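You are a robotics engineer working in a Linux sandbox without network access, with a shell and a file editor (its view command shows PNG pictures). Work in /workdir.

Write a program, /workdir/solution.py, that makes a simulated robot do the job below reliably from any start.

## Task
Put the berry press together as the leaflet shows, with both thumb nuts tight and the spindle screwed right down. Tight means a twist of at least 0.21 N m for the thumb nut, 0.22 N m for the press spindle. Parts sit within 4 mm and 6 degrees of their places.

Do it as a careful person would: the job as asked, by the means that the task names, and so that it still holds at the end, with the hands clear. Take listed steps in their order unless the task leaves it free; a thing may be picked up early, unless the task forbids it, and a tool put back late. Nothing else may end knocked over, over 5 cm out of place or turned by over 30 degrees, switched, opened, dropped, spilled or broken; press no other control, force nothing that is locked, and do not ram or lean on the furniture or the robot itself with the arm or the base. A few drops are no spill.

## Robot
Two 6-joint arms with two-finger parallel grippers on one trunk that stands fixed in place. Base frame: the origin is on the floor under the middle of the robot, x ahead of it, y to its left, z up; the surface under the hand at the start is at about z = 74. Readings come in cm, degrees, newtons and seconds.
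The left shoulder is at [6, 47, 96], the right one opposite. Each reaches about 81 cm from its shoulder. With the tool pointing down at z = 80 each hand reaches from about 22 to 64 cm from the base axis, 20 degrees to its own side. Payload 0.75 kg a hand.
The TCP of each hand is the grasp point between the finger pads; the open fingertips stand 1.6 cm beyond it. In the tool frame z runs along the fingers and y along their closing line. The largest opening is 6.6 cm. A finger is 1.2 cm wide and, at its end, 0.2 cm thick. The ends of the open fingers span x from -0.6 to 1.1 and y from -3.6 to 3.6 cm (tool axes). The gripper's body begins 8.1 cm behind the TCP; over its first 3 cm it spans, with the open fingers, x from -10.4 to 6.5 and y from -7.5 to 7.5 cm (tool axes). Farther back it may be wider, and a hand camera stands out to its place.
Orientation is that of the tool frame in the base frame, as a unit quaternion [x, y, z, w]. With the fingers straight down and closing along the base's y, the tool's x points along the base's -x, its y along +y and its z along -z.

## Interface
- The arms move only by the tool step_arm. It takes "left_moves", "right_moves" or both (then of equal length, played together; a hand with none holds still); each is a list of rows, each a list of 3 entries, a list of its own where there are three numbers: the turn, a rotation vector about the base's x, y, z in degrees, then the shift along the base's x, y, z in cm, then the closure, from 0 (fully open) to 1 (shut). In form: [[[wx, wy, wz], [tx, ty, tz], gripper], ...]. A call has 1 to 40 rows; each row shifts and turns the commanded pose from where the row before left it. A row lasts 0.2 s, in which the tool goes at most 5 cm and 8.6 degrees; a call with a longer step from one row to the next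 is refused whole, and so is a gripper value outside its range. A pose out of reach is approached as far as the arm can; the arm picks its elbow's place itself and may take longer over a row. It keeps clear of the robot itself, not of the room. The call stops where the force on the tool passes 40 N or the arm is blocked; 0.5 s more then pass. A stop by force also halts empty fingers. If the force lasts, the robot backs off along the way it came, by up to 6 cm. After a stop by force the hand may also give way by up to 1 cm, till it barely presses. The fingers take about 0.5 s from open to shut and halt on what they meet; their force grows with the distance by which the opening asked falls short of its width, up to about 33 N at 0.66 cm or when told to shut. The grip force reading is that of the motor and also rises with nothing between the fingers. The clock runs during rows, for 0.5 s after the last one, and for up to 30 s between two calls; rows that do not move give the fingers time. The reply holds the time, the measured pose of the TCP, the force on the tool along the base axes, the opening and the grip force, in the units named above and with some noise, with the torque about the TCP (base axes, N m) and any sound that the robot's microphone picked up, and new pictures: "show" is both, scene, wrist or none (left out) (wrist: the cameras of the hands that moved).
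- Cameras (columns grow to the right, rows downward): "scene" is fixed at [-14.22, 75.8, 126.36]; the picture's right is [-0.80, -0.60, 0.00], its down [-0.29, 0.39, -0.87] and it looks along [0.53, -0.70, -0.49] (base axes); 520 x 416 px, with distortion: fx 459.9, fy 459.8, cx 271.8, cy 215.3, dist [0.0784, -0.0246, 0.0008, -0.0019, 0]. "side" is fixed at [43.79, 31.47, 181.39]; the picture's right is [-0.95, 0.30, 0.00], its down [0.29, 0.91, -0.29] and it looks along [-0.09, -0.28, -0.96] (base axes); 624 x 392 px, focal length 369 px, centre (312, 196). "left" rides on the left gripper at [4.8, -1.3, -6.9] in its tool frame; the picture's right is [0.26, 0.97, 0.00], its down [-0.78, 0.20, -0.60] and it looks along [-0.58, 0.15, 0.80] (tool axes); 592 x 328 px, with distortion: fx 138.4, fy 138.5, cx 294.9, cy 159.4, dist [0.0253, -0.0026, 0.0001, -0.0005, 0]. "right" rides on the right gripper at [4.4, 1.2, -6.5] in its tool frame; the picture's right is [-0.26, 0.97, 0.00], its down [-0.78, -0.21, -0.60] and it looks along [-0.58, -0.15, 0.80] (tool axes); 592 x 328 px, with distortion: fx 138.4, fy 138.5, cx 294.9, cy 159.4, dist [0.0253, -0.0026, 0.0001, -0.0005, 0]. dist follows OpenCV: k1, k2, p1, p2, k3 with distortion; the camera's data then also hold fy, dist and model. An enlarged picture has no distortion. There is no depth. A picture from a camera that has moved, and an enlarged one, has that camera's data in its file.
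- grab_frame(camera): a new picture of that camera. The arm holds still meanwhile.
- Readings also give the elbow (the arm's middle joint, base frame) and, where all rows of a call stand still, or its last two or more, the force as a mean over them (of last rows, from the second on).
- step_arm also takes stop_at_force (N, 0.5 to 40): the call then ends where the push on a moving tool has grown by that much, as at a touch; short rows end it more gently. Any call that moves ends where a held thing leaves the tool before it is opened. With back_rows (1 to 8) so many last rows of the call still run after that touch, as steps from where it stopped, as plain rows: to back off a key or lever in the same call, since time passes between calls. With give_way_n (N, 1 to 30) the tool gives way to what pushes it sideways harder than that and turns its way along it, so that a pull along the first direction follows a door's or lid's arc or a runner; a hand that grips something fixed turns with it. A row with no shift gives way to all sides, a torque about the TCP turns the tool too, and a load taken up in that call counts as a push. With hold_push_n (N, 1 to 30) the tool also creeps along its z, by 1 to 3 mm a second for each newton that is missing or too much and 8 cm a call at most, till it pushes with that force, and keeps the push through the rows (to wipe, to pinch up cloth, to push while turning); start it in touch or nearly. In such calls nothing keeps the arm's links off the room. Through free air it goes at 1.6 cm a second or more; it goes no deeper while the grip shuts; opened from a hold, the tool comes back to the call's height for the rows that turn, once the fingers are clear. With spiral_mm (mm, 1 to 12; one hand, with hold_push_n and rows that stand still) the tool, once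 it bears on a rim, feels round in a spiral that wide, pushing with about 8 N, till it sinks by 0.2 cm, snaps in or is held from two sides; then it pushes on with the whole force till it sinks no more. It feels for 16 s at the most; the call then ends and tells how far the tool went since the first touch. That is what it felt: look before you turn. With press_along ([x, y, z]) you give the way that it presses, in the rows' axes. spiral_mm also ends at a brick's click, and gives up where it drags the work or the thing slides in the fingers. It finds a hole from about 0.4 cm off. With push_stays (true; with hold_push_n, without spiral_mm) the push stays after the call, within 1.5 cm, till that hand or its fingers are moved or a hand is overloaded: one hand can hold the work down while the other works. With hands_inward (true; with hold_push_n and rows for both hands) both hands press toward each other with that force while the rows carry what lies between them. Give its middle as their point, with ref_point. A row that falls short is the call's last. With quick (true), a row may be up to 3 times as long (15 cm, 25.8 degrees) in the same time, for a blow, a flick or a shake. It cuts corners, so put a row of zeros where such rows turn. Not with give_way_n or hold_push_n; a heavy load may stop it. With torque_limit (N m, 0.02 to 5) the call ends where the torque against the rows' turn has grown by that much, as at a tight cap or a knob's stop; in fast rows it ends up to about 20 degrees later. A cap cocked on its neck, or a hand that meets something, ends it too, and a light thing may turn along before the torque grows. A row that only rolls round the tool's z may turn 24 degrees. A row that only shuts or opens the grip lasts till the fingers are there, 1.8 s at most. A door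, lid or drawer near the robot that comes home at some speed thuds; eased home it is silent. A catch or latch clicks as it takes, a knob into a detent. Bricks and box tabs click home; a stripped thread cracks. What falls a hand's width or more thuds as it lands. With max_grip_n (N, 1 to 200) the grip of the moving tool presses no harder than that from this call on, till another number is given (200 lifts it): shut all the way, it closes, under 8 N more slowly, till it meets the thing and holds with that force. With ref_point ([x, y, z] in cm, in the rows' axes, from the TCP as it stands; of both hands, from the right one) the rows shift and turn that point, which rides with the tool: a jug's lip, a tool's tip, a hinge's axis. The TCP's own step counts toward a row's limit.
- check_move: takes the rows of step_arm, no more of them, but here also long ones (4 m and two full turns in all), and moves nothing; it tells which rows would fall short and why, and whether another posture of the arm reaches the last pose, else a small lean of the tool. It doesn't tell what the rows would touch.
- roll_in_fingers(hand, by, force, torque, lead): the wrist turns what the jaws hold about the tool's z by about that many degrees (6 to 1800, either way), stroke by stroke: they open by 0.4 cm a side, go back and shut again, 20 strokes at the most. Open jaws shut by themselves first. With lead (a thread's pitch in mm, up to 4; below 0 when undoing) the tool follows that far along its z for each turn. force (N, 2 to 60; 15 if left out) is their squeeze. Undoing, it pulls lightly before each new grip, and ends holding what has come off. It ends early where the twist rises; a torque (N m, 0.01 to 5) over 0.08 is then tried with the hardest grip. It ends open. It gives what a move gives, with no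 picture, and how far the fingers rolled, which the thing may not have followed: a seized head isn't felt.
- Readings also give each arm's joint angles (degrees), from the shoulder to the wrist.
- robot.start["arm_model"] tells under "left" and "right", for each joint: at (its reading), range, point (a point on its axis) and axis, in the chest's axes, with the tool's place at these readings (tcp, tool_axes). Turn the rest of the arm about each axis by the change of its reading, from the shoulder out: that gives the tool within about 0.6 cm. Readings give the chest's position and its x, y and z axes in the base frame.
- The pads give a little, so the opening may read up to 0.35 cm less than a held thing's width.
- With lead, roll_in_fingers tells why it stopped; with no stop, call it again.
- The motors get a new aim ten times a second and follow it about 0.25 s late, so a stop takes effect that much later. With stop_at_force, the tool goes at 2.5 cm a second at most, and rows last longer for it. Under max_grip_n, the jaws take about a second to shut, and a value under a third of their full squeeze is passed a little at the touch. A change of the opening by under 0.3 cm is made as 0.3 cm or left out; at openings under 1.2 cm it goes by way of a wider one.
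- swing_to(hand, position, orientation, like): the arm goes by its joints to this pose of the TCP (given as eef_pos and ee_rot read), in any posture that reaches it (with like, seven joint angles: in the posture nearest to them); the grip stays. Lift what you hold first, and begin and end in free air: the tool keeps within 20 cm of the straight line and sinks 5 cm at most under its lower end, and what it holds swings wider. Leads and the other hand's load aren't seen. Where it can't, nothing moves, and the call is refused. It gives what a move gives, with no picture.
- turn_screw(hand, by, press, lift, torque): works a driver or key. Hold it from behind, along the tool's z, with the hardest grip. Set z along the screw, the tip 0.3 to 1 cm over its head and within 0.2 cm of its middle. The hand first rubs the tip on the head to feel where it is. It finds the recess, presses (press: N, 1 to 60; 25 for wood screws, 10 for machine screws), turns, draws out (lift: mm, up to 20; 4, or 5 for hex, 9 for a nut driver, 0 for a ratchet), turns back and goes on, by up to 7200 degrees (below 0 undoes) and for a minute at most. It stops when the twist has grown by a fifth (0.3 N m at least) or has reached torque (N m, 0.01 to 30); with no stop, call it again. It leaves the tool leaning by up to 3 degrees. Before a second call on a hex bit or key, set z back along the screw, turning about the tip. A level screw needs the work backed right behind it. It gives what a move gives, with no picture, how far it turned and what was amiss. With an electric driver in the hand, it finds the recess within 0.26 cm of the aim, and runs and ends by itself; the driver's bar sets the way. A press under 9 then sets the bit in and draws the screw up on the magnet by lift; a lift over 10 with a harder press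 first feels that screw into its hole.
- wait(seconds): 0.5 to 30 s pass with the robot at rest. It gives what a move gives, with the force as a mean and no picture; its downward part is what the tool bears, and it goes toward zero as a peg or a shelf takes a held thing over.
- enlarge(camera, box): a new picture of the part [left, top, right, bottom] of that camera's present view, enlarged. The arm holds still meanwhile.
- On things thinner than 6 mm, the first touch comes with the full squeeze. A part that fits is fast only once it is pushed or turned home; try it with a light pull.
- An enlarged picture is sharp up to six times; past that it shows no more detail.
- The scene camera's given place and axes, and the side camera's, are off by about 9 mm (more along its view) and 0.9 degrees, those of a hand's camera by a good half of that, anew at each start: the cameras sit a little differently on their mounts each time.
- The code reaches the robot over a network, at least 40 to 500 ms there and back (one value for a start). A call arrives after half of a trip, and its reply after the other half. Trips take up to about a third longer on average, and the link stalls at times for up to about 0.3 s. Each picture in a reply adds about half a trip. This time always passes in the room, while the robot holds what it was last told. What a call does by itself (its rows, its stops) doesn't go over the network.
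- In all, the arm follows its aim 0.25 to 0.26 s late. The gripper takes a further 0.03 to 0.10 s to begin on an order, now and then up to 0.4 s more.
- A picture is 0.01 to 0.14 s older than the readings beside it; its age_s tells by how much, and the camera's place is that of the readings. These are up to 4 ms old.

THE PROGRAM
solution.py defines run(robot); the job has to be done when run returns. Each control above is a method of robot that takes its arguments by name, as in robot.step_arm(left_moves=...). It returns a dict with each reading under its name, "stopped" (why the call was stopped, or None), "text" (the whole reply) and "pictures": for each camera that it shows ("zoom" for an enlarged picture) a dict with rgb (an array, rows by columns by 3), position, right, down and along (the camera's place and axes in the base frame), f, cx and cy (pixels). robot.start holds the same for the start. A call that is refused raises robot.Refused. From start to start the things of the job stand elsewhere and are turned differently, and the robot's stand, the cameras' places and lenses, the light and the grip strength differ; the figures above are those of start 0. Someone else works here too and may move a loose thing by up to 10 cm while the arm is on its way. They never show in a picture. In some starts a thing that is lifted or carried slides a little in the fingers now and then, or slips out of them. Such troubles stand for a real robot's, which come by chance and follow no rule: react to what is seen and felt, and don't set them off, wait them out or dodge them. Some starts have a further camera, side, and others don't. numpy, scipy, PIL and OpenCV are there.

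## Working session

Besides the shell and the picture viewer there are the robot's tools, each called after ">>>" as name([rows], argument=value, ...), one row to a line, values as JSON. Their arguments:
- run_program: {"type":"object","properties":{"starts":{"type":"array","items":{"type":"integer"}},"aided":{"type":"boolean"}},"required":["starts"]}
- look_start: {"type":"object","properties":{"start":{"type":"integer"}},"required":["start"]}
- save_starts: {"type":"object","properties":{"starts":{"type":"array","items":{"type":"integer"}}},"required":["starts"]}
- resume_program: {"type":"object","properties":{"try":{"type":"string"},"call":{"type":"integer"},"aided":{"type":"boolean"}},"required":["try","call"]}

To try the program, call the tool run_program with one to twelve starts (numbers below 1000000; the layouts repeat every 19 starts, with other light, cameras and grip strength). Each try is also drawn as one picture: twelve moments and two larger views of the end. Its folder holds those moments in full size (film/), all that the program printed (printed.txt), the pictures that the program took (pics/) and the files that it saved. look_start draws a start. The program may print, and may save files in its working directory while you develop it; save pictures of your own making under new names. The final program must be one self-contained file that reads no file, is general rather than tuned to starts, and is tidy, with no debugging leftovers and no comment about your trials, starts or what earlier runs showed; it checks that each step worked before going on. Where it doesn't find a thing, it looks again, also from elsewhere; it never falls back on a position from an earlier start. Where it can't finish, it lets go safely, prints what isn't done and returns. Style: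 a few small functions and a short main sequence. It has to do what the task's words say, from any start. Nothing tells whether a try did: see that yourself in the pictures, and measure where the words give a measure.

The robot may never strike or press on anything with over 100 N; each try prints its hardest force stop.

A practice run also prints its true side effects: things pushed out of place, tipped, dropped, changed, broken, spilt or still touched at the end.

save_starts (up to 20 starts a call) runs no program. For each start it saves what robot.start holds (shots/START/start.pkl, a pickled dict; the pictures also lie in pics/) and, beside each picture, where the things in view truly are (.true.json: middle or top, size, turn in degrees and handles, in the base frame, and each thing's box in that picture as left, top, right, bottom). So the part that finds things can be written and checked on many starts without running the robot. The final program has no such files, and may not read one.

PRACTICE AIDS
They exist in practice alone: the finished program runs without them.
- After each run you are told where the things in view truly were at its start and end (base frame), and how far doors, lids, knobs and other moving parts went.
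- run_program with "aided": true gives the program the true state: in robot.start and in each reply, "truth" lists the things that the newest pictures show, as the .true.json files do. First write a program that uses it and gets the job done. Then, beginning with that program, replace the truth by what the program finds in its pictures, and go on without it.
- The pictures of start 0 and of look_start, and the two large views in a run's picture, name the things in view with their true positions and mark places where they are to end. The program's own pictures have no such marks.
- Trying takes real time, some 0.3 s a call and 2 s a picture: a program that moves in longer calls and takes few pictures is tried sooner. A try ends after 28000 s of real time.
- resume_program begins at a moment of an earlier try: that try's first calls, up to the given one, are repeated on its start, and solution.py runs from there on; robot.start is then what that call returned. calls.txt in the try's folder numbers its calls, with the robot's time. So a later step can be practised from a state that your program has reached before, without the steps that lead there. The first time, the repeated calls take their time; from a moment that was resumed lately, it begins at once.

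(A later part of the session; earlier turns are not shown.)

```bash
cd /workdir; cat final.sh; ls dev; wc -l dev/{head,core,world,arm,plan,see,act,main}.py
```

```text
#!/bin/bash
cd /workdir; for f in head core world arm plan see act main; do grep -v -E '^from (core|world|arm|plan|see|act) import' dev/$f.py; done > solution.py; python solution.py && echo built
G2.pkl
act.py
arm.py
base0.py
bundle.py
cal.pkl
core.py
dbg.py
e1.py
e10.py
e11.py
e2.py
e3.py
e4.py
e5.py
e50.py
e51.py
e6.py
e7.py
e8.py
e9.py
eq1.py
er.py
er2.py
geo.py
head.py
job.py
kin.py
kin2.py
lab.py
lab2.py
ld.py
main.py
mock.py
o10.py
o11.py
o12.py
o13.py
o14.py
o15.py
o16.py
o17.py
o18.py
o19.py
o20.py
o21.py
o22.py
o23.py
o24.py
o25.py
o26.py
o27.py
o28.py
o29.py
o30.py
o31.py
o32.py
o33.py
o34.py
o35.py
o36.py
o4.py
o40.py
o41.py
o42.py
o5.py
o50.py
o6.py
o7.py
o8.py
o9.py
offl.py
offl2.py
offl3.py
offl4.py
offl5.py
offl6.py
offl7.py
offl8.py
plan.py
see.py
sub.py
t1.py
t10.py
t11.py
t12.py
t13.py
t14.py
t2.py
t3.py
t4.py
t5.py
t6.py
t7.py
t8.py
t9.py
t9b.py
vis.py
world.py
wrap.py
    10 dev/head.py
   342 dev/core.py
   270 dev/world.py
   252 dev/arm.py
   274 dev/plan.py
   407 dev/see.py
   375 dev/act.py
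    49 dev/main.py
  1979 total
```

```bash
cd /workdir/dev; cat see.py
```

```text
from plan import *


# ------------------------------------------------------------------ seeing

def best_step(sights, frame, slopes, doubt, rounds=4, count=1500):
    """Searches, from coarse to fine, for the errors that bring edges onto the pictures'.

    sights: pairs of a view and edges, which move by `slopes @ errors` in the frame's axes. doubt: their covariance."""
    root = np.linalg.cholesky(doubt + 1e-9 * np.eye(len(doubt)))
    sights = [(view, Edges(*(x[::1 + len(edges.point) // 250] for x in edges)))
              for view, edges in sights if len(edges.point) >= 8]
    sways = [norm(view.pull(edges.point, view.across(edges.point, edges.along), frame) @ slopes @ root, axis=1).mean()
             for view, edges in sights]
    pool, size = np.zeros((1, len(doubt))), 1.3
    for _ in range(rounds if sights else 0):
        draws = pool[RNG.integers(len(pool), size=count)] + size * RNG.standard_normal((count, len(doubt)))
        steps = np.vstack([pool, draws]) @ (slopes @ root).T
        moves = frame @ motion(steps) @ inv(frame)
        slacks = [max(2, 2 ** round(np.log2(0.5 * size * sway + 1e-9))) for sway in sways]
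        scores = sum(view.rate(edges, moves, slack) * min(len(edges.point), 60)
                     for (view, edges), slack in zip(sights, slacks))
        seen = np.linalg.pinv(slopes @ root, 1e-3) @ steps.T
        pool = seen.T[np.argsort(-scores * np.exp(-(seen ** 2).sum(0) / 150))[:25]]
        size *= 0.45
    return root @ pool[0]


TINTS = dict(  # log (red / green), log (blue / green) and log green, each less the board's
    floor=[(0, 0, 0), (0, 0, -0.5), (-0.41, 0.04, 0.25), (-0.41, 0.04, -0.3), (-0.14, 0.01, -0.1),
           (-0.28, 0.03, 0), (-0.2, 0.15, -1.2)],
    blue=[(-0.38, 0.31, 0.2), (-0.3, 0.25, -0.4)], steel=[(-0.23, 0.18, 0.6), (-0.17, 0.13, 0.1), (-0.12, 0.09, -0.3)],
    beech=[(-0.2, -0.02, 0.7), (-0.1, -0.08, 0.55), (-0.02, -0.13, 0.25), (0.03, -0.18, -0.1)],
    oak=[(0.1, -0.29, -0.1), (0.06, -0.22, 0.3), (0, -0.15, 0.5), (0.03, -0.22, 0.6), (-0.08, -0.09, 0.72)],
    brass=[(-0.25, -0.1, 0.8), (-0.23, -0.2, 0.7), (-0.15, -0.38, 0.6), (0, -0.55, 0.3), (0.05, -0.6, -0.2)])
TINTS['bright'] = TINTS['mirror'] = TINTS['steel']
TILTS = np.array([shift(), *(turn(axis, way * angle) for angle, way, axis in grid([12, 25, 40, 55], [1, -1], [0, 1]))])


def tints(rgb):
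    red, green, blue = np.moveaxis(np.log(np.clip(rgb, 0, 255) + 5), -1, 0)
    return np.stack([red - green, blue - green, green], -1)


def dropped(kind, turns, places, base):
    """Poses of a part let down, with these turns, over these places, and whether what it lies on is uneven."""
    poses = turns.copy()
    poses[:, :3, 3] = np.c_[places, np.zeros(len(places))] - turns[:, :3, :3] @ kind.model.middle
    points = carry(poses, kind.model.cloud[::1 + len(kind.model.cloud) // 80])
    below = relief(points, base)
    poses[:, 2, 3] += (below - points[..., 2]).max(1)
    return poses, np.ptp(below, axis=1) > 0


def distinct(kind, poses, scores, count, apart):
    """Indices of the best poses that differ from each other."""
    order, chosen = np.argsort(-scores)[:3000], []
    corners = carry(poses[order], kind.model.corners)
    while len(order) and len(chosen) < count:
        chosen.append(order[0])
        far = norm(corners - corners[0], axis=2).max(1) > apart
        order, corners = order[far], corners[far]
    return np.array(chosen, int)


def guesses(kind, view, likeness, base):
    """Resting poses at which a part would cover pixels that look like it, each with the share of such pixels."""
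    def alike(points, every=1):
        u, v = np.moveaxis(np.clip(view.project(points) + 1.5, 0, view.size + 1).astype(int), -1, 0)
        return padded[kind.stuff_of[::every], v, u].mean(-1)

    def cover(poses):
        return alike(carry(poses, kind.samples))

    padded = np.pad(likeness, ((0, 0), (1, 1), (1, 1)), constant_values=0.2)
    places, found = grid(np.arange(-25, 15, 0.6), np.arange(-48, 48, 0.6)), []
    ground = np.c_[places, relief(places, base)]
    for rest in kind.rests:
        poses = []
        for T in rz(np.arange(0, 1 if kind.round and abs(rest[2, 2]) > 0.99 else 360, 10)) @ rest:
            marks = (kind.samples[::7] - kind.model.middle) @ T[:3, :3].T + carry(rest, kind.model.middle) * UP
            likely = np.argsort(-alike(ground[:, None] + marks, 7))[:30]
            poses.append(dropped(kind, np.tile(T, (30, 1, 1)), places[likely], base)[0])
        poses = np.concatenate(poses)
        poses = poses[distinct(kind, poses, cover(poses), 12 // len(kind.rests) + 2, 1.5)]
        which, tilt, x, y = grid(range(len(poses)), range(len(TILTS)), span(0.8, 0.4), span(0.8, 0.4)).T
        which, tilt = which.astype(int), tilt.astype(int)
        middles = carry(poses, [kind.model.middle])[which, 0, :2] + np.c_[x, y]
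        poses, on_edge = dropped(kind, TILTS[tilt] @ poses[which], middles, base)
        scores = cover(poses) * np.where(tilt == 0, 1, np.where(on_edge, 0.97, 0.8))
        best = scores.reshape(-1, 25).argmax(1) + np.arange(0, len(poses), 25)
        best = best[distinct(kind, poses[best], scores[best], 72 // len(kind.rests), 0.3)]
        found += zip(scores[best], poses[best])
    for spot in SOCKETS.get(kind, []):
        found += [(1.6 * cover(T), T) for T in spot.pose @ (kind.turns if spot.turns is None else spot.turns)]
    return [(score, pose) for score, pose in found if score > 0.45]


def resting_doubt(kind, pose, sideways=0.4):
    """The doubt of a part that was just found: small in height and tilt where it lies flat on one level."""
    floors = floor_at(carry(pose, kind.model.cloud))
    flat = min(norm(rest[2, :3] - pose[2, :3]) for rest in kind.rests) < 0.02 and np.ptp(floors) == 0
    height, turns = (0.1, (1.5, 1.5, 6)) if flat else (0.3, 7)
    return spread((sideways, sideways, height), turns, inv(pose) @ shift(*carry(pose, kind.model.middle)))


def sliding(far):
    """The doubt of a thing that may have slid about that far."""
    return spread((far, far, 0), (0, 0, 7 * far))


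def standing_parts():
    """The base, and the staves and posts in their stands."""
    return [Part(BASE, shift(), sliding(0.1)), *(Part(STAVE, slot, spread((0.04, 0.04, 0.01), 0.7)) for slot in RACK),
            *(Part(POST, stand, sliding(0.2)) for stand in POST_STANDS)]


def find_board(picture, table_height=74):
    """The pose of the robot's base frame in the world's, from a fixed camera."""
    view, tried = View(picture), []
    scene = GROUND + [(part.kind.model, part.pose) for part in standing_parts()]
    for x, y, yaw in grid([35, 47, 59], [-16, -4, 8], [-15, 0, 15]):
        board = shift(x, y, table_height - TABLE_Z) @ rz(yaw)
        view.pose = inv(board) @ view.read
        edges = view.outline(scene, range(1, len(scene)), 12)
        steps = grid(span(7, 1), span(7, 1), [0], [0], [0], [-5, 0, 5])
        scores = view.rate(edges, motion(steps), 8)
        tried += [(scores[k], board @ motion(steps[k])) for k in np.argsort(-scores)[:2]]
    found = []
    for _, board in sorted(tried, key=lambda t: -t[0])[:6]:
        view.pose = inv(board) @ view.read
        edges = view.outline(scene, range(1, len(scene)))
        move = motion(best_step([(view, edges)], shift(), np.eye(6), spread(1, (0.5, 0.5, 2))))
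        found.append((view.rate(edges, move[None], 2)[0], board @ move))
    board = max(found, key=lambda t: t[0])[1]
    return inv(shift(*board[:2, 3], table_height - TABLE_Z) @ rz(heading(board)))


class Bench:
    """All that is believed about the hands and the parts."""

    def __init__(self, robot):
        base = find_board(robot.start['pictures']['scene'])
        self.hands, self.parts = [Hand(robot, side, base) for side in ('left', 'right')], standing_parts()
        self.troubles = Mishap, robot.Refused, np.linalg.LinAlgError
        self.base, self.eye, self.lost, self.lookouts, self.mishaps = self.parts[0], Eye(robot, base), [], [], 0
        self.seats = {kind: [Spot(place, rise, on=self.base, turns=ANY_WAY if kind is SPINDLE else None)
                             for place in places] for kind, (places, rise) in SEATS.items()}

    @property
    def stand(self):
        return sum(hand.stand for hand in self.hands) / 2

    def scene(self, view):
        """The ground, the parts and what the picture can show of the robot, as they stood for it."""
        def fingers(tool, opening):
            return [(model, tool @ shift(y=side * opening / 2)) for model, side in FINGERS]

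        platform = [(PLATFORM, self.stand)]
        if view.source is self.eye:
            view.pose = self.eye.pose
            arms = [piece for hand in self.hands for piece in fingers(hand.pose, hand.opening) + hand.limbs()]
            return GROUND + [(part.kind.model, part.pose) for part in self.parts] + arms + platform
        hand = view.source
        tool, view.pose = hand.tool_at(view.joints), hand.camera_at(view.joints)
        parts = [(part.kind.model, tool @ hand.hold if part is hand.load else part.pose) for part in self.parts]
        return GROUND + parts + fingers(tool, view.opening) + platform

    def index(self, part):
        return len(GROUND) + self.parts.index(part)

    def landmarks(self, *without):
        """The board, its stands and the parts that lie still."""
        without += tuple(hand.load for hand in self.hands)
        return [1, 2] + [self.index(part) for part in self.parts if part not in without]

    def loose(self, kind=None):
        """The parts (of one kind) that aren't in the press yet."""
        return [part for part in self.parts[1:] if not part.seat and kind in (None, part.kind)]

    def riders(self, part):
        """A part with what is seated on it."""
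        return [other for other in self.parts if other is part or other.seat and other.seat.on is part]

    def fingertips(self):
        return len(GROUND) + len(self.parts) + np.arange(2)

    def adjust(self, thing, step):
        thing.stray = thing.stray + step
        if thing in self.hands:
            thing.errors = thing.errors + step
        elif thing is self.eye:
            thing.pose = thing.pose @ motion(step)
        else:
            move = thing.pose @ motion(step) @ inv(thing.pose)
            for part in self.riders(thing):
                part.pose = move @ part.pose
        for hand in self.hands:
            if hand.load is thing:
                hand.hold = hand.hold @ motion(step)
            hand.carry_load()

    def equations(self, view, wanted, things, reach):
        """For each edge point: how it moves with the things' steps, its miss (both over its noise), and a weight."""
        edges = view.outline(self.scene(view), wanted)
        if not len(edges.point):
            return np.zeros((0, sum(len(thing.stray) for thing in things) + 2))
        sharpness = view.f[0] / norm(edges.point - view.pose[:3, 3], axis=1)
        across, miss, weight = view.match(edges, round(reach * np.clip(0.1 * np.median(sharpness), 1, 3)))
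        columns, by_camera = [], -view.pull(edges.point, across, view.pose)
        for thing in things:
            if thing in self.hands:
                carried = np.isin(edges.thing, [*self.fingertips(), thing.load and self.index(thing.load)])[:, None]
                by_tool = carried * view.pull(edges.point, across, thing.pose) @ thing.slopes(thing.tool_at)
                columns.append(by_tool + (thing is view.source) * by_camera @ thing.slopes(thing.camera_at))
            elif thing is self.eye:
                columns.append((thing is view.source) * by_camera)
            else:
                carried = np.isin(edges.thing, [*map(self.index, self.riders(thing))])[:, None]
                columns.append(carried * view.pull(edges.point, across, thing.pose))
        blur = np.where(edges.thing == 1, 0.3, 0.025)  # the board's edge shows as several lines
        noise = np.hypot(0.35, blur * sharpness)
        found, expected = np.bincount(edges.thing, weight)[edges.thing], np.bincount(edges.thing)[edges.thing]
        weight = weight / (1 + found / 40) * np.clip(5 * found / expected - 0.5, 0, 1)
        return np.c_[np.c_[np.hstack(columns), miss] / noise[:, None], weight]

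    def refine(self, views, wanted, things, reaches=(4, 3, 2)):
        """Least squares: adjusts the things till the wanted edges lie on the pictures'. Returns the doubts left."""
        prior = inv(block_diag(*(thing.doubt + 1e-8 * np.eye(len(thing.stray)) for thing in things)))
        ends = np.cumsum([len(thing.stray) for thing in things])
        blocks = [slice(end - len(thing.stray), end) for thing, end in zip(things, ends)]
        for reach in reaches:
            rows = np.vstack([self.equations(view, wanted, things, reach) for view in views])
            J, miss, step = rows[:, :-2], rows[:, -2], np.zeros(len(prior))
            stray = np.concatenate([thing.stray for thing in things])
            for width in (reach, 2, 1.5, 1.5):
                weight = rows[:, -1] / (1 + ((miss - J @ step) / (1.5 * width)) ** 2) ** 2
                certainty = prior + J.T * weight @ J
                step = np.linalg.solve(certainty, J.T * weight @ miss - prior @ stray)
            for thing, block in zip(things, blocks):
                self.adjust(thing, step[block])
        doubt = inv(certainty)
        return [doubt[block, block] for block in blocks]

    def settle(self, views, wanted, things, reaches=(4, 3, 2)):
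        """Refines, and takes the outcome as what is believed from now on."""
        for thing, doubt in zip(things, self.refine(views, wanted, things, reaches)):
            thing.doubt, thing.stray = doubt, 0 * thing.stray

    def support(self, view, wanted):
        """The share of these things' edges that the picture bears out."""
        edges = view.outline(self.scene(view), wanted, 3)
        if not len(edges.point):
            return 0.
        across, miss, weight = view.match(edges, 4)
        tolerance = np.hypot(0.7, 0.06 * view.f[0] / norm(edges.point - view.pose[:3, 3], axis=1))
        borne_out = np.minimum(2 * weight, 1) * np.exp(-0.5 * (miss / tolerance) ** 2)
        return float(borne_out @ balance(across) * len(miss) / (len(miss) + 8))

    def calibrate(self, views):
        """Finds how the camera sits on its hand, from the outlines of the fingers."""
        hand, view = views[0].source, views[0]
        edges = view.outline(self.scene(view), self.fingertips(), 3)
        self.adjust(hand, np.r_[np.zeros(9), best_step([(view, edges)], view.pose, -np.eye(6), hand.doubt[9:, 9:])])
        self.settle(views, self.fingertips(), [hand], (4, 3, 2, 2))

    def set_eye(self):
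        """Finds the fixed camera's pose, and tells how well the landmarks bear it out."""
        view, wanted, self.eye.doubt = self.eye.picture(BOARD.corners), self.landmarks(), self.eye.first_doubt
        edges = view.outline(self.scene(view), wanted)
        self.adjust(self.eye, best_step([(view, edges)], view.pose, -np.eye(6), self.eye.doubt, 6))
        self.refine([view], wanted, [self.eye])
        standing = np.vstack([part.corners for part in self.parts[1:11]])
        views = [view, self.eye.picture(self.base.corners), self.eye.picture(standing)]
        self.settle(views, wanted, [self.eye, *self.parts], (5, 3, 2, 2))
        return self.support(view, wanted)

    def pin(self, thing, views, wanted, widenings, enough):
        """Searches for a hand's errors or a part's pose, with ever wider doubt till the support is enough."""
        def restore(states):
            for other, state in zip(things, states):
                vars(other).update(state)

        things, tried, is_hand = self.hands + self.parts, [], thing in self.hands
        start, doubt = [dict(vars(other)) for other in things], thing.doubt + 1e-8 * np.eye(len(thing.stray))
        for more in [0, *widenings]:
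            restore(start)
            thing.doubt = doubt + more
            sights = [(view, view.outline(self.scene(view), wanted)) for view in views]
            frame, slopes = (views[0].pose, -thing.slopes(thing.camera_at)) if is_hand else (thing.pose, np.eye(6))
            rounds, count = (6, 2500) if tried or np.trace(doubt) > 150 else (3, 600)
            self.adjust(thing, best_step(sights, frame, slopes, thing.doubt, rounds, count))
            self.refine(views, wanted, [thing])
            counts = np.minimum([len(edges.point) for _, edges in sights], 60)
            possible = 1 if is_hand else np.clip(1.3 - thing.sunk, 0, 1)
            supports = possible * np.array([self.support(view, wanted) for view in views])
            support = counts @ supports / max(counts.sum(), 1)
            surprise = min(thing.stray @ np.linalg.solve(doubt, thing.stray) / 300, 0.15)
            tried.append((support - surprise, support, [dict(vars(other)) for other in things]))
            if counts.sum() < 50 or tried[-1][0] > enough and (supports > 0.8 * enough)[counts > 40].all():
                break
        _, support, states = max(tried, key=lambda t: t[0])
        restore(states if support > 0.25 else start)
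        return support

    def likeness(self, view, kind):
        """How much each pixel looks like each stuff of this kind of part; little on known things and far off."""
        width, height = view.size // 4
        rays = view.rays(4 * grid(range(height), range(width))[:, ::-1] + 1.5)
        which = cast(self.scene(view), view.pose[:3, 3], rays)[2].reshape(height, width)
        x, y, _ = (view.pose[:3, 3] + rays * (1 - view.pose[2, 3]) / np.minimum(rays[:, 2:], -0.01)).T
        far, on_base = ((np.abs(x + 5) > 23) | (np.abs(y) > 52)).reshape(height, width), which == self.index(self.base)
        taken, on_base = (cv2.resize(np.float32(mask), tuple(view.size)) > 0.3
                          for mask in (far | (which > 1) & ~on_base, on_base))
        tint = tints(view.rgb)
        if view.f[0] == view.source.lens.f[0] and (which == 1).sum() > 60:
            view.source.board_tint = np.median(cv2.resize(tint, (width, height))[which == 1], axis=0)
        tint = np.float32((tint - view.source.board_tint) * [1, 1, 0.15])
        apart = {name: np.min([norm(tint - np.float32([r, b, 0.15 * g]), axis=2) for r, b, g in shades], axis=0)
                 for name, shades in TINTS.items()}
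        nearest = np.min(list(apart.values()), axis=0)
        likes = (np.clip(0.5 + (apart['floor'] - apart[stuff]) / 0.08, 0, 1)
                 * np.clip(1.5 - (apart[stuff] - nearest) / 0.06, 0, 1) for stuff in kind.stuffs)
        masks = (taken | on_base & (stuff not in ('oak', 'beech', 'brass')) for stuff in kind.stuffs)
        return np.array([cv2.GaussianBlur(np.where(mask, 0.2, like), (0, 0), view.f[0] / 150)
                         for mask, like in zip(masks, likes)])

    def try_pose(self, views, kind, pose):
        """A part fitted from this pose on, and how well the pictures bear it out."""
        part = Part(kind, pose, resting_doubt(kind, pose))
        self.parts.append(part)
        support, part.stray = self.pin(part, views, [self.index(part)], [], 1), np.zeros(6)
        return support, self.parts.pop()

    def identify(self, views, kind):
        """The best fit of a part of this kind to what no known thing accounts for in the first picture."""
        def promise(guess):
            cover, pose = guess
            edges = views[0].outline(GROUND + [(kind.model, pose)], [len(GROUND)], 6)
            return cover * views[0].rate(edges, nudges, 4).max()

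        nudges = motion(grid(*[span(0.4, 0.2)] * 3, [0], [0], [0]))
        best = sorted(guesses(kind, views[0], self.likeness(views[0], kind), self.base.pose), key=promise)[-8:]
        fits = [(cover, *self.try_pose(views, kind, pose)) for cover, pose in best]
        return max(((support * min(cover + 0.2, 1), part) for cover, support, part in fits),
                   key=lambda fit: fit[0], default=(0, None))

    def cloud(self, *without):
        """Points on all that stands in the way, with the front edge of the robot's own platform."""
        clouds = [part.cloud for part in self.parts if part not in without]
        return np.vstack([STANDS.cloud, carry(self.stand, PLATFORM_EDGE), *clouds])

    def look(self, hand, part=None, also=np.zeros((0, 3))):
        """Corrects the hand and the parts from a wide picture and enlarged ones of a part; returns these pictures."""
        views, press = [hand.picture()], self.riders(self.base)
        shaky = self.base.doubt[0, 0] > 0.3 ** 2
        widenings = [hand.first_doubt * (k / 6) ** 2 for k in range(1, 7)]
        self.pin(hand, views, self.landmarks(part, *(press if shaky else [])), widenings, 0.4)
        if part:
            views += [camera.picture(np.vstack([part.corners, also])) for camera in (hand, self.eye)]
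        if shaky or self.support(views[0], [self.index(self.base)]) < 0.3:
            self.pin(self.base, views, [*map(self.index, press)], [sliding(1), sliding(4)], 0.4)
        if part not in (None, self.base):
            self.pin(part, views[1:], [self.index(part)], [8 * part.doubt, 35 * part.doubt], 0.5)
        for other in self.parts:
            other.loosen(sliding(0.01))
        self.settle(views, self.landmarks(part) + ([self.index(part)] if part else []), [hand, self.eye, *self.parts])
        return views

    def check(self, hand, part, *also):
        """Looks at a part, and tells how well it is borne out."""
        return max(self.support(view, [self.index(part)]) for view in self.look(hand, part, *also)[1:])

    def find_swing(self, hand):
        """Seeks the load at all angles about the fingers' closing line. If none is borne out, the old one stays."""
        def assume(hold):
            hand.hold, part.doubt, part.stray = hold, 0, np.zeros(6)
            part.loosen(spread((0.3, 0.05, 0.3), (2, 5, 2), inv(hold) @ PINCH))
            hand.carry_load()

        part, angles, fits = hand.load, span(100, 10), [(0.45, hand.hold)]
        holds = PINCH @ ry(angles) @ inv(PINCH) @ hand.hold
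        views = [hand.picture(), self.eye.picture(np.vstack(carry(hand.pose @ holds, part.kind.model.corners)))]
        for angle, hold in zip(angles, holds):
            assume(hold)
            fits.append((self.pin(part, views, [self.index(part)], [], 1) + 0.15 * (angle == 0), hand.hold))
        assume(max(fits, key=lambda fit: fit[0])[1])

    def search(self, hand, kinds):
        """Looks for a part of each of these kinds that isn't known yet."""
        def close_ups(part):
            return [camera.picture(part.middle + 1.3 * (part.corners - part.middle)) for camera in (hand, self.eye)]

        wide = self.look(hand)[0]
        for kind in kinds:
            last = next((part for part in self.lost if part.kind is kind), None)
            fits = [(0.4, None)]
            if last and wide.inside(wide.project(last.corners)).all():
                support, part = self.try_pose(close_ups(last), kind, last.pose)
                fits.append((support - 0.1, part))
            if fits[-1][0] < 0.6:
                quality, part = self.identify([wide], kind)
                fits += [self.identify(close_ups(part), kind)] if quality > 0.3 else []
            _, part = max(fits, key=lambda fit: fit[0])
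            if part:
                self.parts.append(part)
                self.lost = [other for other in self.lost if other is not last]
```

```bash
cd /workdir/dev; cat act.py main.py
```

```text
from see import *


# ------------------------------------------------------------------ getting about, and finding things

PARKED = np.array([0, -5, 90, 0, 80, 0.])
LOOKOUTS = [(-12, 18, 0), (-9, -14, 0), (-12, -28, 0), (4, -30, 0), (-14, -5, 0), (-8, -40, 0),
            (-8, 40, 0), (5, 25, 0), (10, 0, 0)]
FAINT = 0.3   # with less support than this a part isn't where it is believed to be
CLEAR = 0.58  # with more than this it surely is


def park(bench, hand):
    if norm(hand.read - PARKED) > 10:
        hand.follow(route(hand, PARKED, bench.cloud(hand.load)))


def travel(bench, hand, tool):
    """Takes a hand to a pose, or to somewhat above it where that is too narrow to go blind. The other makes way."""
    park(bench, bench.hands[hand is bench.hands[0]])
    cloud, rises = bench.cloud(hand.load), np.arange(0, 9, 1.)
    tools = nudge(tool, np.outer(rises, [0, 0, 1, 0, 0, 0]))
    worth = np.minimum(clearance(hand, tools, cloud), 2) - rises / 15 - 2 * np.isinf(hand.strain(tools))
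    hand.follow(route(hand, hand.joints_for(tools[worth.argmax()]), cloud))


def get_bearings(bench):
    """Calibrates each hand's camera on its fingers, and finds all cameras' places from the board."""
    for hand in bench.hands:
        views = [hand.picture()]
        bench.calibrate(views)
        for opening in (1.5, 3.5):
            hand.open_to(opening)
            views.append(hand.picture(carry(hand.pose, grid([-1, 1.5], [-2.5, 2.5], [-3, 2]))))
        bench.calibrate(views)
        hand.open_to(WIDEST)
        bench.look(hand)
    for hand in bench.hands:
        park(bench, hand)
    if bench.set_eye() < FAINT:
        raise Mishap('the board is not made out')
    bench.lookouts = list(LOOKOUTS)
    return True


def missing(bench):
    return [kind for kind in (HOOP, BEAM, RAM, POST, STAVE, SPINDLE, NUT)
            for _ in range(len(bench.seats[kind]) - sum(part.kind is kind for part in bench.parts))]


def view_from_above(bench, target, distance, slant=0):
    """Brings the nearer hand's camera over a place; returns that hand, or None if neither gets there."""
    for hand in sorted(bench.hands, key=lambda hand: norm(carry(hand.stand, hand.shoulder) - target)):
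        tool = viewpoint(hand, target, distance, bench.cloud(), slant)
        if tool is not None:
            travel(bench, hand, tool)
            return hand


def survey(bench):
    """Looks from one lookout after another till all parts are known."""
    while bench.lookouts and missing(bench):
        hand = view_from_above(bench, bench.lookouts.pop(0), 30, RNG.uniform(0, 35) * bool(bench.mishaps))
        if hand:
            if hand.opening < WIDEST - 0.5:
                hand.open_to(WIDEST)
            bench.search(hand, missing(bench))


def forget(bench, part):
    """Gives a part up as lost, to be sought around where it was last."""
    x, y, _ = part.middle
    bench.parts.remove(part)
    bench.lost.append(part)
    bench.lookouts = [(x + dx, y + dy, 0) for dx, dy in ((0, 0), (-7, 0), (7, 0), (0, -9), (0, 9))] + LOOKOUTS


# ------------------------------------------------------------------ handling

def take_hold(bench, hop):
    """Brings the fingers round the part, as the pictures show it, and shuts them, which centres and squares it."""
    def tool(back=0):
        return backed(part.kind, part.pose @ hop.grasp, back)

    hand, part = hop.hand, hop.part
    height = hover_height(part.kind, part.pose, tool())
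    if hand.opening > hop.width + PLAY + 0.3:
        hand.open_to(hop.width + PLAY)
    travel(bench, hand, tool(height))
    if hand.opening < hop.width + PLAY - 0.15:
        hand.open_to(hop.width + PLAY)
    fixed = hop.source.rise or part.seat
    part.loosen(spread(0.05 if fixed else 0.25, 1))
    needed = FAINT if fixed else max(FAINT, 0.55 - 0.1 * bench.mishaps)
    for _ in range(3):
        if bench.check(hand, part) < needed and part is not bench.base:
            forget(bench, part)
            raise Mishap(f'the {part.kind.name} is not where it was')
        if part.strayed_from(hop.source.pose) > 2:
            raise Mishap(f'the {part.kind.name} lies otherwise than planned')
        off = hand.off(tool(height))
        hand.move(tool(height), 0.25)
        if off < 1.2:
            break
    hand.hop = hop
    hand.move(tool(), 0.2, pace=0.8)
    hand.open_to(0, tool())
    if abs(hand.opening - hop.width + 0.15) > 0.35:
        raise Mishap(f'the fingers missed the {part.kind.name}')
    x, _, z, _, swing, _ = gap(shift(), inv(hand.pose @ PINCH) @ tool() @ PINCH)
    return PINCH @ shift(x, 0, z) @ ry(swing) @ inv(hop.grasp @ PINCH)


def pick_up(bench, hop):
    hand, part = hop.hand, hop.part
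    hand.hold, hand.load, part.doubt = take_hold(bench, hop), part, 0
    part.loosen(spread((0.15, 0.05, 0.15), (2, 2, 1.5), inv(hand.hold) @ PINCH))
    hand.follow(hand.line(shift(z=hop.source.rise + 2) @ hand.pose, pace=0.8), free=not hop.source.rise)


def let_go(hand):
    """Opens the fingers and takes them clear."""
    hop, hand.hop, hand.load = hand.hop, None, None
    hand.open_to(np.clip(hop.width + PLAY, hand.opening, hand.opening + PLAY + 0.4))
    height = hover_height(hop.part.kind, hop.part.pose, hand.pose)
    hand.follow(hand.line(backed(hop.part.kind, hand.pose, height), pace=0.8))


def see_load(bench, hop):
    """Finds how the load lies in the fingers, and where its spot is. Tells how well the load is borne out."""
    hand, part = hop.hand, hop.part
    part.loosen(spread((0.1, 0.02, 0.1), (0.7, 2, 0.5), inv(hand.hold) @ PINCH))
    brim = carry(shift(z=hop.spot.rise) @ hop.spot.pose @ hop.turn, part.kind.model.corners * [1.3, 1.3, 0])
    return bench.check(hand, part, brim)


def watch_load(bench, hop, needed=FAINT):
    """Makes sure that the load still lies in the fingers about as planned, unless it is down already."""
    support, slid = see_load(bench, hop), gap(hop.grasp, inv(hop.hand.hold))
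    if (support < needed or norm(slid[:3]) > 0.9 or norm(slid[3:]) > 10) and heights(hop)[1] > 0.33:
        raise Mishap(f'the {hop.part.kind.name} has slid in the fingers')


def heights(hop):
    """How far the lowest and the highest edge of the part's foot are over its spot."""
    over = (carry(hop.part.pose, hop.part.kind.foot) - carry(hop.spot.pose @ hop.turn, hop.part.kind.foot))[:, 2]
    return over.min(), over.max()


def sink(hand, bottom, rise):
    """Goes down onto a pose in steps, so short that it never presses hard, till it is there or the load is held up."""
    while (before := hand.pose[2, 3] - bottom[2, 3]) > -0.1:
        wanted = min(np.clip((rise - before) / 3, 0.8, 2), max(before + 0.3, 0.6))
        hand.follow(hand.line(shift(z=before - wanted) @ bottom, pace=0.5), free=False)
        if before - hand.pose[2, 3] + bottom[2, 3] < 0.35 * wanted or hand.force[2] > 12:
            break


def wiggle_down(hand, bottom):
    """Presses the load lightly on toward a pose, leading it round in small circles, so that it gets past an edge."""
    k, height = np.arange(1, 21)[:, None], hand.pose[2, 3] - bottom[2, 3]
    waves = np.cos(2 * np.pi * (k + [0, 1.25, 0, 0, 0, 0]) / [5, 5, 1, 1, 1, 7])
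    steps = waves * [0.35, 0.35, 0, 0, 0, 1.8] * np.minimum(np.minimum(k / 5, 1), (20 - k) / 3)
    steps[:, 2:3] = height - min(1.7, height + 0.5) * np.minimum(k / 12, 1)
    hand.follow(hand.joints_for(nudge(bottom @ hand.hold, steps) @ inv(hand.hold)), free=False)


def lift_off(hop, height):
    """Lifts the load, if it is at its spot, till its foot is this far over that."""
    if norm((hop.part.pose - hop.spot.pose)[:2, 3]) < 3:
        hop.hand.follow(hop.hand.line(shift(z=max(height - heights(hop)[0], 0)) @ hop.hand.pose, pace=0.6), free=False)


def lower(bench, hop):
    """Lowers the load onto its spot. Held up within, it is wiggled; held up on the brim, it is lifted and aimed anew.

    The new aims lie nearer to and farther from the fixed camera, the direction that the pictures tell least well."""
    def tool(height, aside=(0, 0)):
        return shift(*aside, height) @ hop.spot.pose @ hop.turn @ inv(hand.hold)

    hand, rise = hop.hand, hop.spot.rise
    travel(bench, hand, tool(rise + 4))
    watch_load(bench, hop)
    for attempt, farther in enumerate((0, 0, 0.12, -0.12, 0.25, -0.25, 0)):
        scatter = RNG.standard_normal(2) * 0.025 * min(attempt, 2)
        aside = farther * unit((hop.spot.pose - bench.eye.pose)[:2, 3]) + scatter
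        if heights(hop)[0] > rise:
            hand.move(tool(rise + 1.1), 0.25)
            watch_load(bench, hop)
            hand.move(tool(rise + 0.45, aside), 0.09 if rise else 0.3, pace=0.5)
            hand.follow(hand.line(tool(rise - 0.4, aside), pace=0.4), free=False)
        sink(hand, tool(0, aside), rise)
        if 0.3 < heights(hop)[1] < rise - 0.6:
            wiggle_down(hand, tool(0))
            sink(hand, tool(0), rise)
        bench.base.loosen(sliding(0.1))
        watch_load(bench, hop)
        low, high = heights(hop)
        cocked = rise and hop.part.kind is SPINDLE and lean(hop.part.pose) > 3 and attempt < 3
        if high < 0.33 and not cocked:
            return
        lift_off(hop, rise + 1 if high > rise - 0.6 else low + 0.8 * (attempt % 2))
    raise Mishap(f'the {hop.part.kind.name} does not go down')


def lay_flat(bench, hop):
    """Lays down a hoop that may hang from its lug: the far lug first, about which it then turns in the fingers."""
    hand, flat = hop.hand, hop.spot.pose @ hop.grasp
    across = 2.15 * (hop.spot.pose - flat @ PINCH)[:3, 3] * [1, 1, 0]
    angles = np.radians(np.linspace(min(lean(hop.part.pose) + 25, 85), 2, 25))
    arc = np.array([shift(*(1 - np.cos(a)) * across + np.sin(a) * norm(across) * UP) @ flat for a in angles])
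    travel(bench, hand, shift(z=2) @ arc[0])
    hand.follow(np.vstack([hand.line(arc[0], pace=0.8), hand.joints_for(arc)]), free=False)


def put_down(bench, hop, bring=lower):
    """Brings the load onto its spot, lets it go, and looks where it has come to rest."""
    hand, part = hop.hand, hop.part
    hand.hop = hop
    bring(bench, hop)
    let_go(hand)
    part.pose, part.doubt = hop.spot.pose @ hop.turn, 0
    part.loosen(spread((0.1, 0.1, 0.2), 2))
    if bench.check(hand, part) < FAINT:
        forget(bench, part)


def put_away(bench, hop):
    """Puts down a load after a mishap: where it was to go, else on a free spot, at the worst where it came from."""
    hand, part, cloud = hop.hand, hop.part, bench.cloud(hop.part)
    lift_off(hop, hop.spot.rise + 2)
    if see_load(bench, hop) < CLEAR:
        hand.follow(hand.line(shift(z=np.clip(22 - hand.pose[2, 3], 0, 5)) @ hand.pose, pace=0.8), free=False)
        bench.find_swing(hand)
    back = hop._replace(spot=hop.source, turn=shift())
    if part.kind is HOOP:
        return put_down(bench, back, lay_flat)
    onward = (bench.mishaps < 3 and plan_onward(bench, hop, [hop.spot])
              or plan_onward(bench, hop, parking(bench, part, cloud))
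              or plan_onward(bench, hop, free_places(bench, part.kind, part.as_it_is, cloud)))
    put_down(bench, onward or back._replace(grasp=inv(hand.hold)))


def free_hands(bench):
    """After a mishap: gives up what fell, puts down what is still held, and takes the fingers clear."""
    for hand in bench.hands:
        hop, part = hand.hop, hand.load
        if part and not hand.holding:
            (fallen,), _ = dropped(part.kind, part.pose[None], [part.middle[:2]], bench.base.pose)
            part.pose = hop.spot.pose @ hop.turn if norm((part.pose - hop.spot.pose)[:2, 3]) < 1.5 else fallen
            forget(bench, part)
        elif part:
            put_away(bench, hop)
        if hand.hop:
            let_go(hand)


# ------------------------------------------------------------------ the steps of the job
# Each is repeated till it tells that it is done.

def shift_part(bench, parts, goals):
    """Makes the first hop of the way of one of these parts to one of the goals."""
    hop = plan(bench, parts, goals, whim=min(bench.mishaps, 3))
    if not hop:
        forget(bench, parts[0])
        raise Mishap(f'no grasp is found for the {parts[0].kind.name}')
    pick_up(bench, hop)
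    if hop.part.kind is HOOP:  # held by one lug it may swing down, so it is watched where it would hang free
        for pose in (hop.source.pose, hop.spot.pose @ hop.turn):
            aloft = hop.hand.joints_for(shift(z=17) @ pose @ hop.grasp, 40)
            hop.hand.follow(route(hop.hand, aloft, bench.cloud(hop.part)))
            watch_load(bench, hop, CLEAR - 0.1 * bench.mishaps)
    put_down(bench, hop)


def set_aside(bench, part, way=np.zeros((0, 2))):
    """Moves a part to a free place. A beam on its side is let go half turned back, so that it comes to lie flat."""
    rest = BEAM.grounded(ry(45)) if part.kind is BEAM and lean(part.pose) > 60 else part.kind.parks[0][0]
    taken = np.vstack([bench.cloud(part), np.c_[way, np.ones(len(way))]])
    shift_part(bench, [part], free_places(bench, part.kind, rest, taken))


def make_room(bench):
    """Clears the base's way."""
    _, blockers, swept = way_in(bench)
    if blockers:
        set_aside(bench, blockers[0], swept)
    return not blockers


def slide_base(bench, place, within):
    """Pulls or pushes the base toward a place."""
    base = bench.base
    if norm(place - base.pose[:2, 3]) < within:
        return True
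    hop, way = plan_slide(bench, place, 4 * bench.mishaps)
    if not hop:
        raise Mishap('no grasp is found for the base')
    take_hold(bench, hop)
    start, before = hop.hand.pose, base.pose
    hop.hand.haul(way)
    x, y, _ = (hop.hand.pose - start)[:3, 3] @ base.pose[:3, :3]
    bench.adjust(base, np.array([x, y, 0, 0, 0, 0]))
    base.stray = np.zeros(6)
    base.loosen(sliding(0.7))
    let_go(hop.hand)
    bench.look(hop.hand, base)
    if base.strayed_from(before) < 0.3:
        raise Mishap('the base does not move')


def fill(bench, kind, seat, deeper=0.55):
    """Brings a part of this kind into its seat, where it may lie that much deeper."""
    parts = bench.loose(kind)
    for part in parts:
        step = gap(seat.pose, kind.nearest(part.pose, seat.pose) if seat.turns is None else part.pose)
        if norm(step[:2]) < 0.35 and -deeper < step[2] < 0.35 and norm(step[3:5 + (seat.turns is None)]) < 5:
            part.seat = seat
            return True
    if not parts:
        bench.lookouts = list(LOOKOUTS)
        raise Mishap(f'no {kind.name} is to be seen')
    fallen = [part for part in parts if lean(part.pose) > 60]
    if kind is BEAM and fallen:
        set_aside(bench, parts[0])
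    else:
        shift_part(bench, fallen[:1] if kind is STAVE and fallen and bench.mishaps < 4 else parts, [seat])


def turn_once(bench, part, most):
    """One clockwise stroke on a nut or the spindle. Tells after how many degrees the twist stopped it, if it did."""
    def screwed(angle):
        return axis @ shift(z=-pitch * angle / 360) @ rz(-angle) @ inv(axis)

    hop, angle = plan_stroke(bench, part)
    if not hop:
        raise Mishap(f'no grasp is found to turn the {part.kind.name}')
    hand, (pitch, end) = hop.hand, THREADS[part.kind]
    hold, start = take_hold(bench, hop), hand.pose
    axis, pace = shift(*(start @ hold)[:3, 3]), 7.5 if part.pose[2, 3] > end + 0.25 else 5
    tools = [screwed(a) @ start for a in np.r_[2, np.arange(pace, min(angle, most) + 1, pace)]]
    stopped = hand.follow(hand.joints_for(np.array(tools)), free=False, torque_limit=0.29)
    turned, held = (10 - heading(hand.pose @ inv(start))) % 360 - 10, hand.holding
    part.pose = part.pose @ shift(z=-pitch * turned / 360) @ rz(-turned)
    let_go(hand)
    part.loosen(spread(0.1, (1, 1, 6 if held else 30)))
    bench.base.loosen(sliding(0.15 if held else 0.7))
    return turned if stopped and held else None


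def tighten(bench, kind, seat, stops):
    """Turns till the part is right down and two strokes in a row have met the twist's limit, the second at once."""
    part = next((part for part in bench.parts if part.seat is seat), None)
    if not part:
        fill(bench, kind, seat, 1.3)
        return False
    stops.append(turn_once(bench, part, 270 if set(stops[-2:]) <= {None} else 60))
    return len(stops) > 1 and None not in stops[-2:] and stops[-1] < 40 and part.pose[2, 3] < THREADS[kind][1] + 0.3


def persist(bench, step, *args):
    """Repeats a step till it is done, setting things right after each mishap; gives up after too many of them."""
    bench.mishaps = 0
    for _ in range(45):
        try:
            free_hands(bench)
            survey(bench)
            if step(bench, *args):
                return True
        except bench.troubles as mishap:
            bench.mishaps += 1
            print('Trying again:', mishap)
            if bench.mishaps > 7:
                break
    return False
from act import *


# ------------------------------------------------------------------ the job

def steps(bench):
    """What is to be done, in the leaflet's order: each step's name, function and arguments."""
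    yield 'finding the board', get_bearings
    yield 'clearing the way for the base', make_room
    for stop in way_in(bench)[0]:
        yield 'drawing the base within reach', slide_base, stop, 1.2
    for kind in SEATS:
        for seat in filling_order(bench, kind):
            yield f'fitting a {kind.name}', fill, kind, seat
            if kind in THREADS:
                yield f'tightening a {kind.name}', tighten, kind, seat, []
    yield 'pushing the base back to its place', slide_base, np.zeros(2), 4.2


def withdraw(bench):
    """Puts down whatever is held, and takes both hands away."""
    for _ in range(4):
        try:
            free_hands(bench)
            for hand in bench.hands:
                park(bench, hand)
            return
        except bench.troubles as mishap:
            print('While withdrawing:', mishap)
    for hand in bench.hands:
        hand.open_to(WIDEST)


def out_of_place(bench):
    """The names of the fitted parts that the fixed camera no longer shows in their seats."""
    press = bench.riders(bench.base)
    view = bench.eye.picture(np.vstack([part.corners for part in press]))
    groups = {kind.name: [bench.index(part) for part in press if part.kind is kind] for kind in SEATS}
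    return [name for name, group in groups.items()
            if group and len(view.outline(bench.scene(view), group).point) > 30 and bench.support(view, group) < 0.2]


def run(robot):
    bench = Bench(robot)
    failed = next((name for name, *step in steps(bench) if not persist(bench, *step)), None)
    withdraw(bench)
    undone = [f'{failed} and all that comes after it'] if failed else []
    undone += [f'a {name} is out of its place' for name in out_of_place(bench)]
    print('Not done: ' + '; '.join(undone) + '.' if undone else 'The press is put together.')
```

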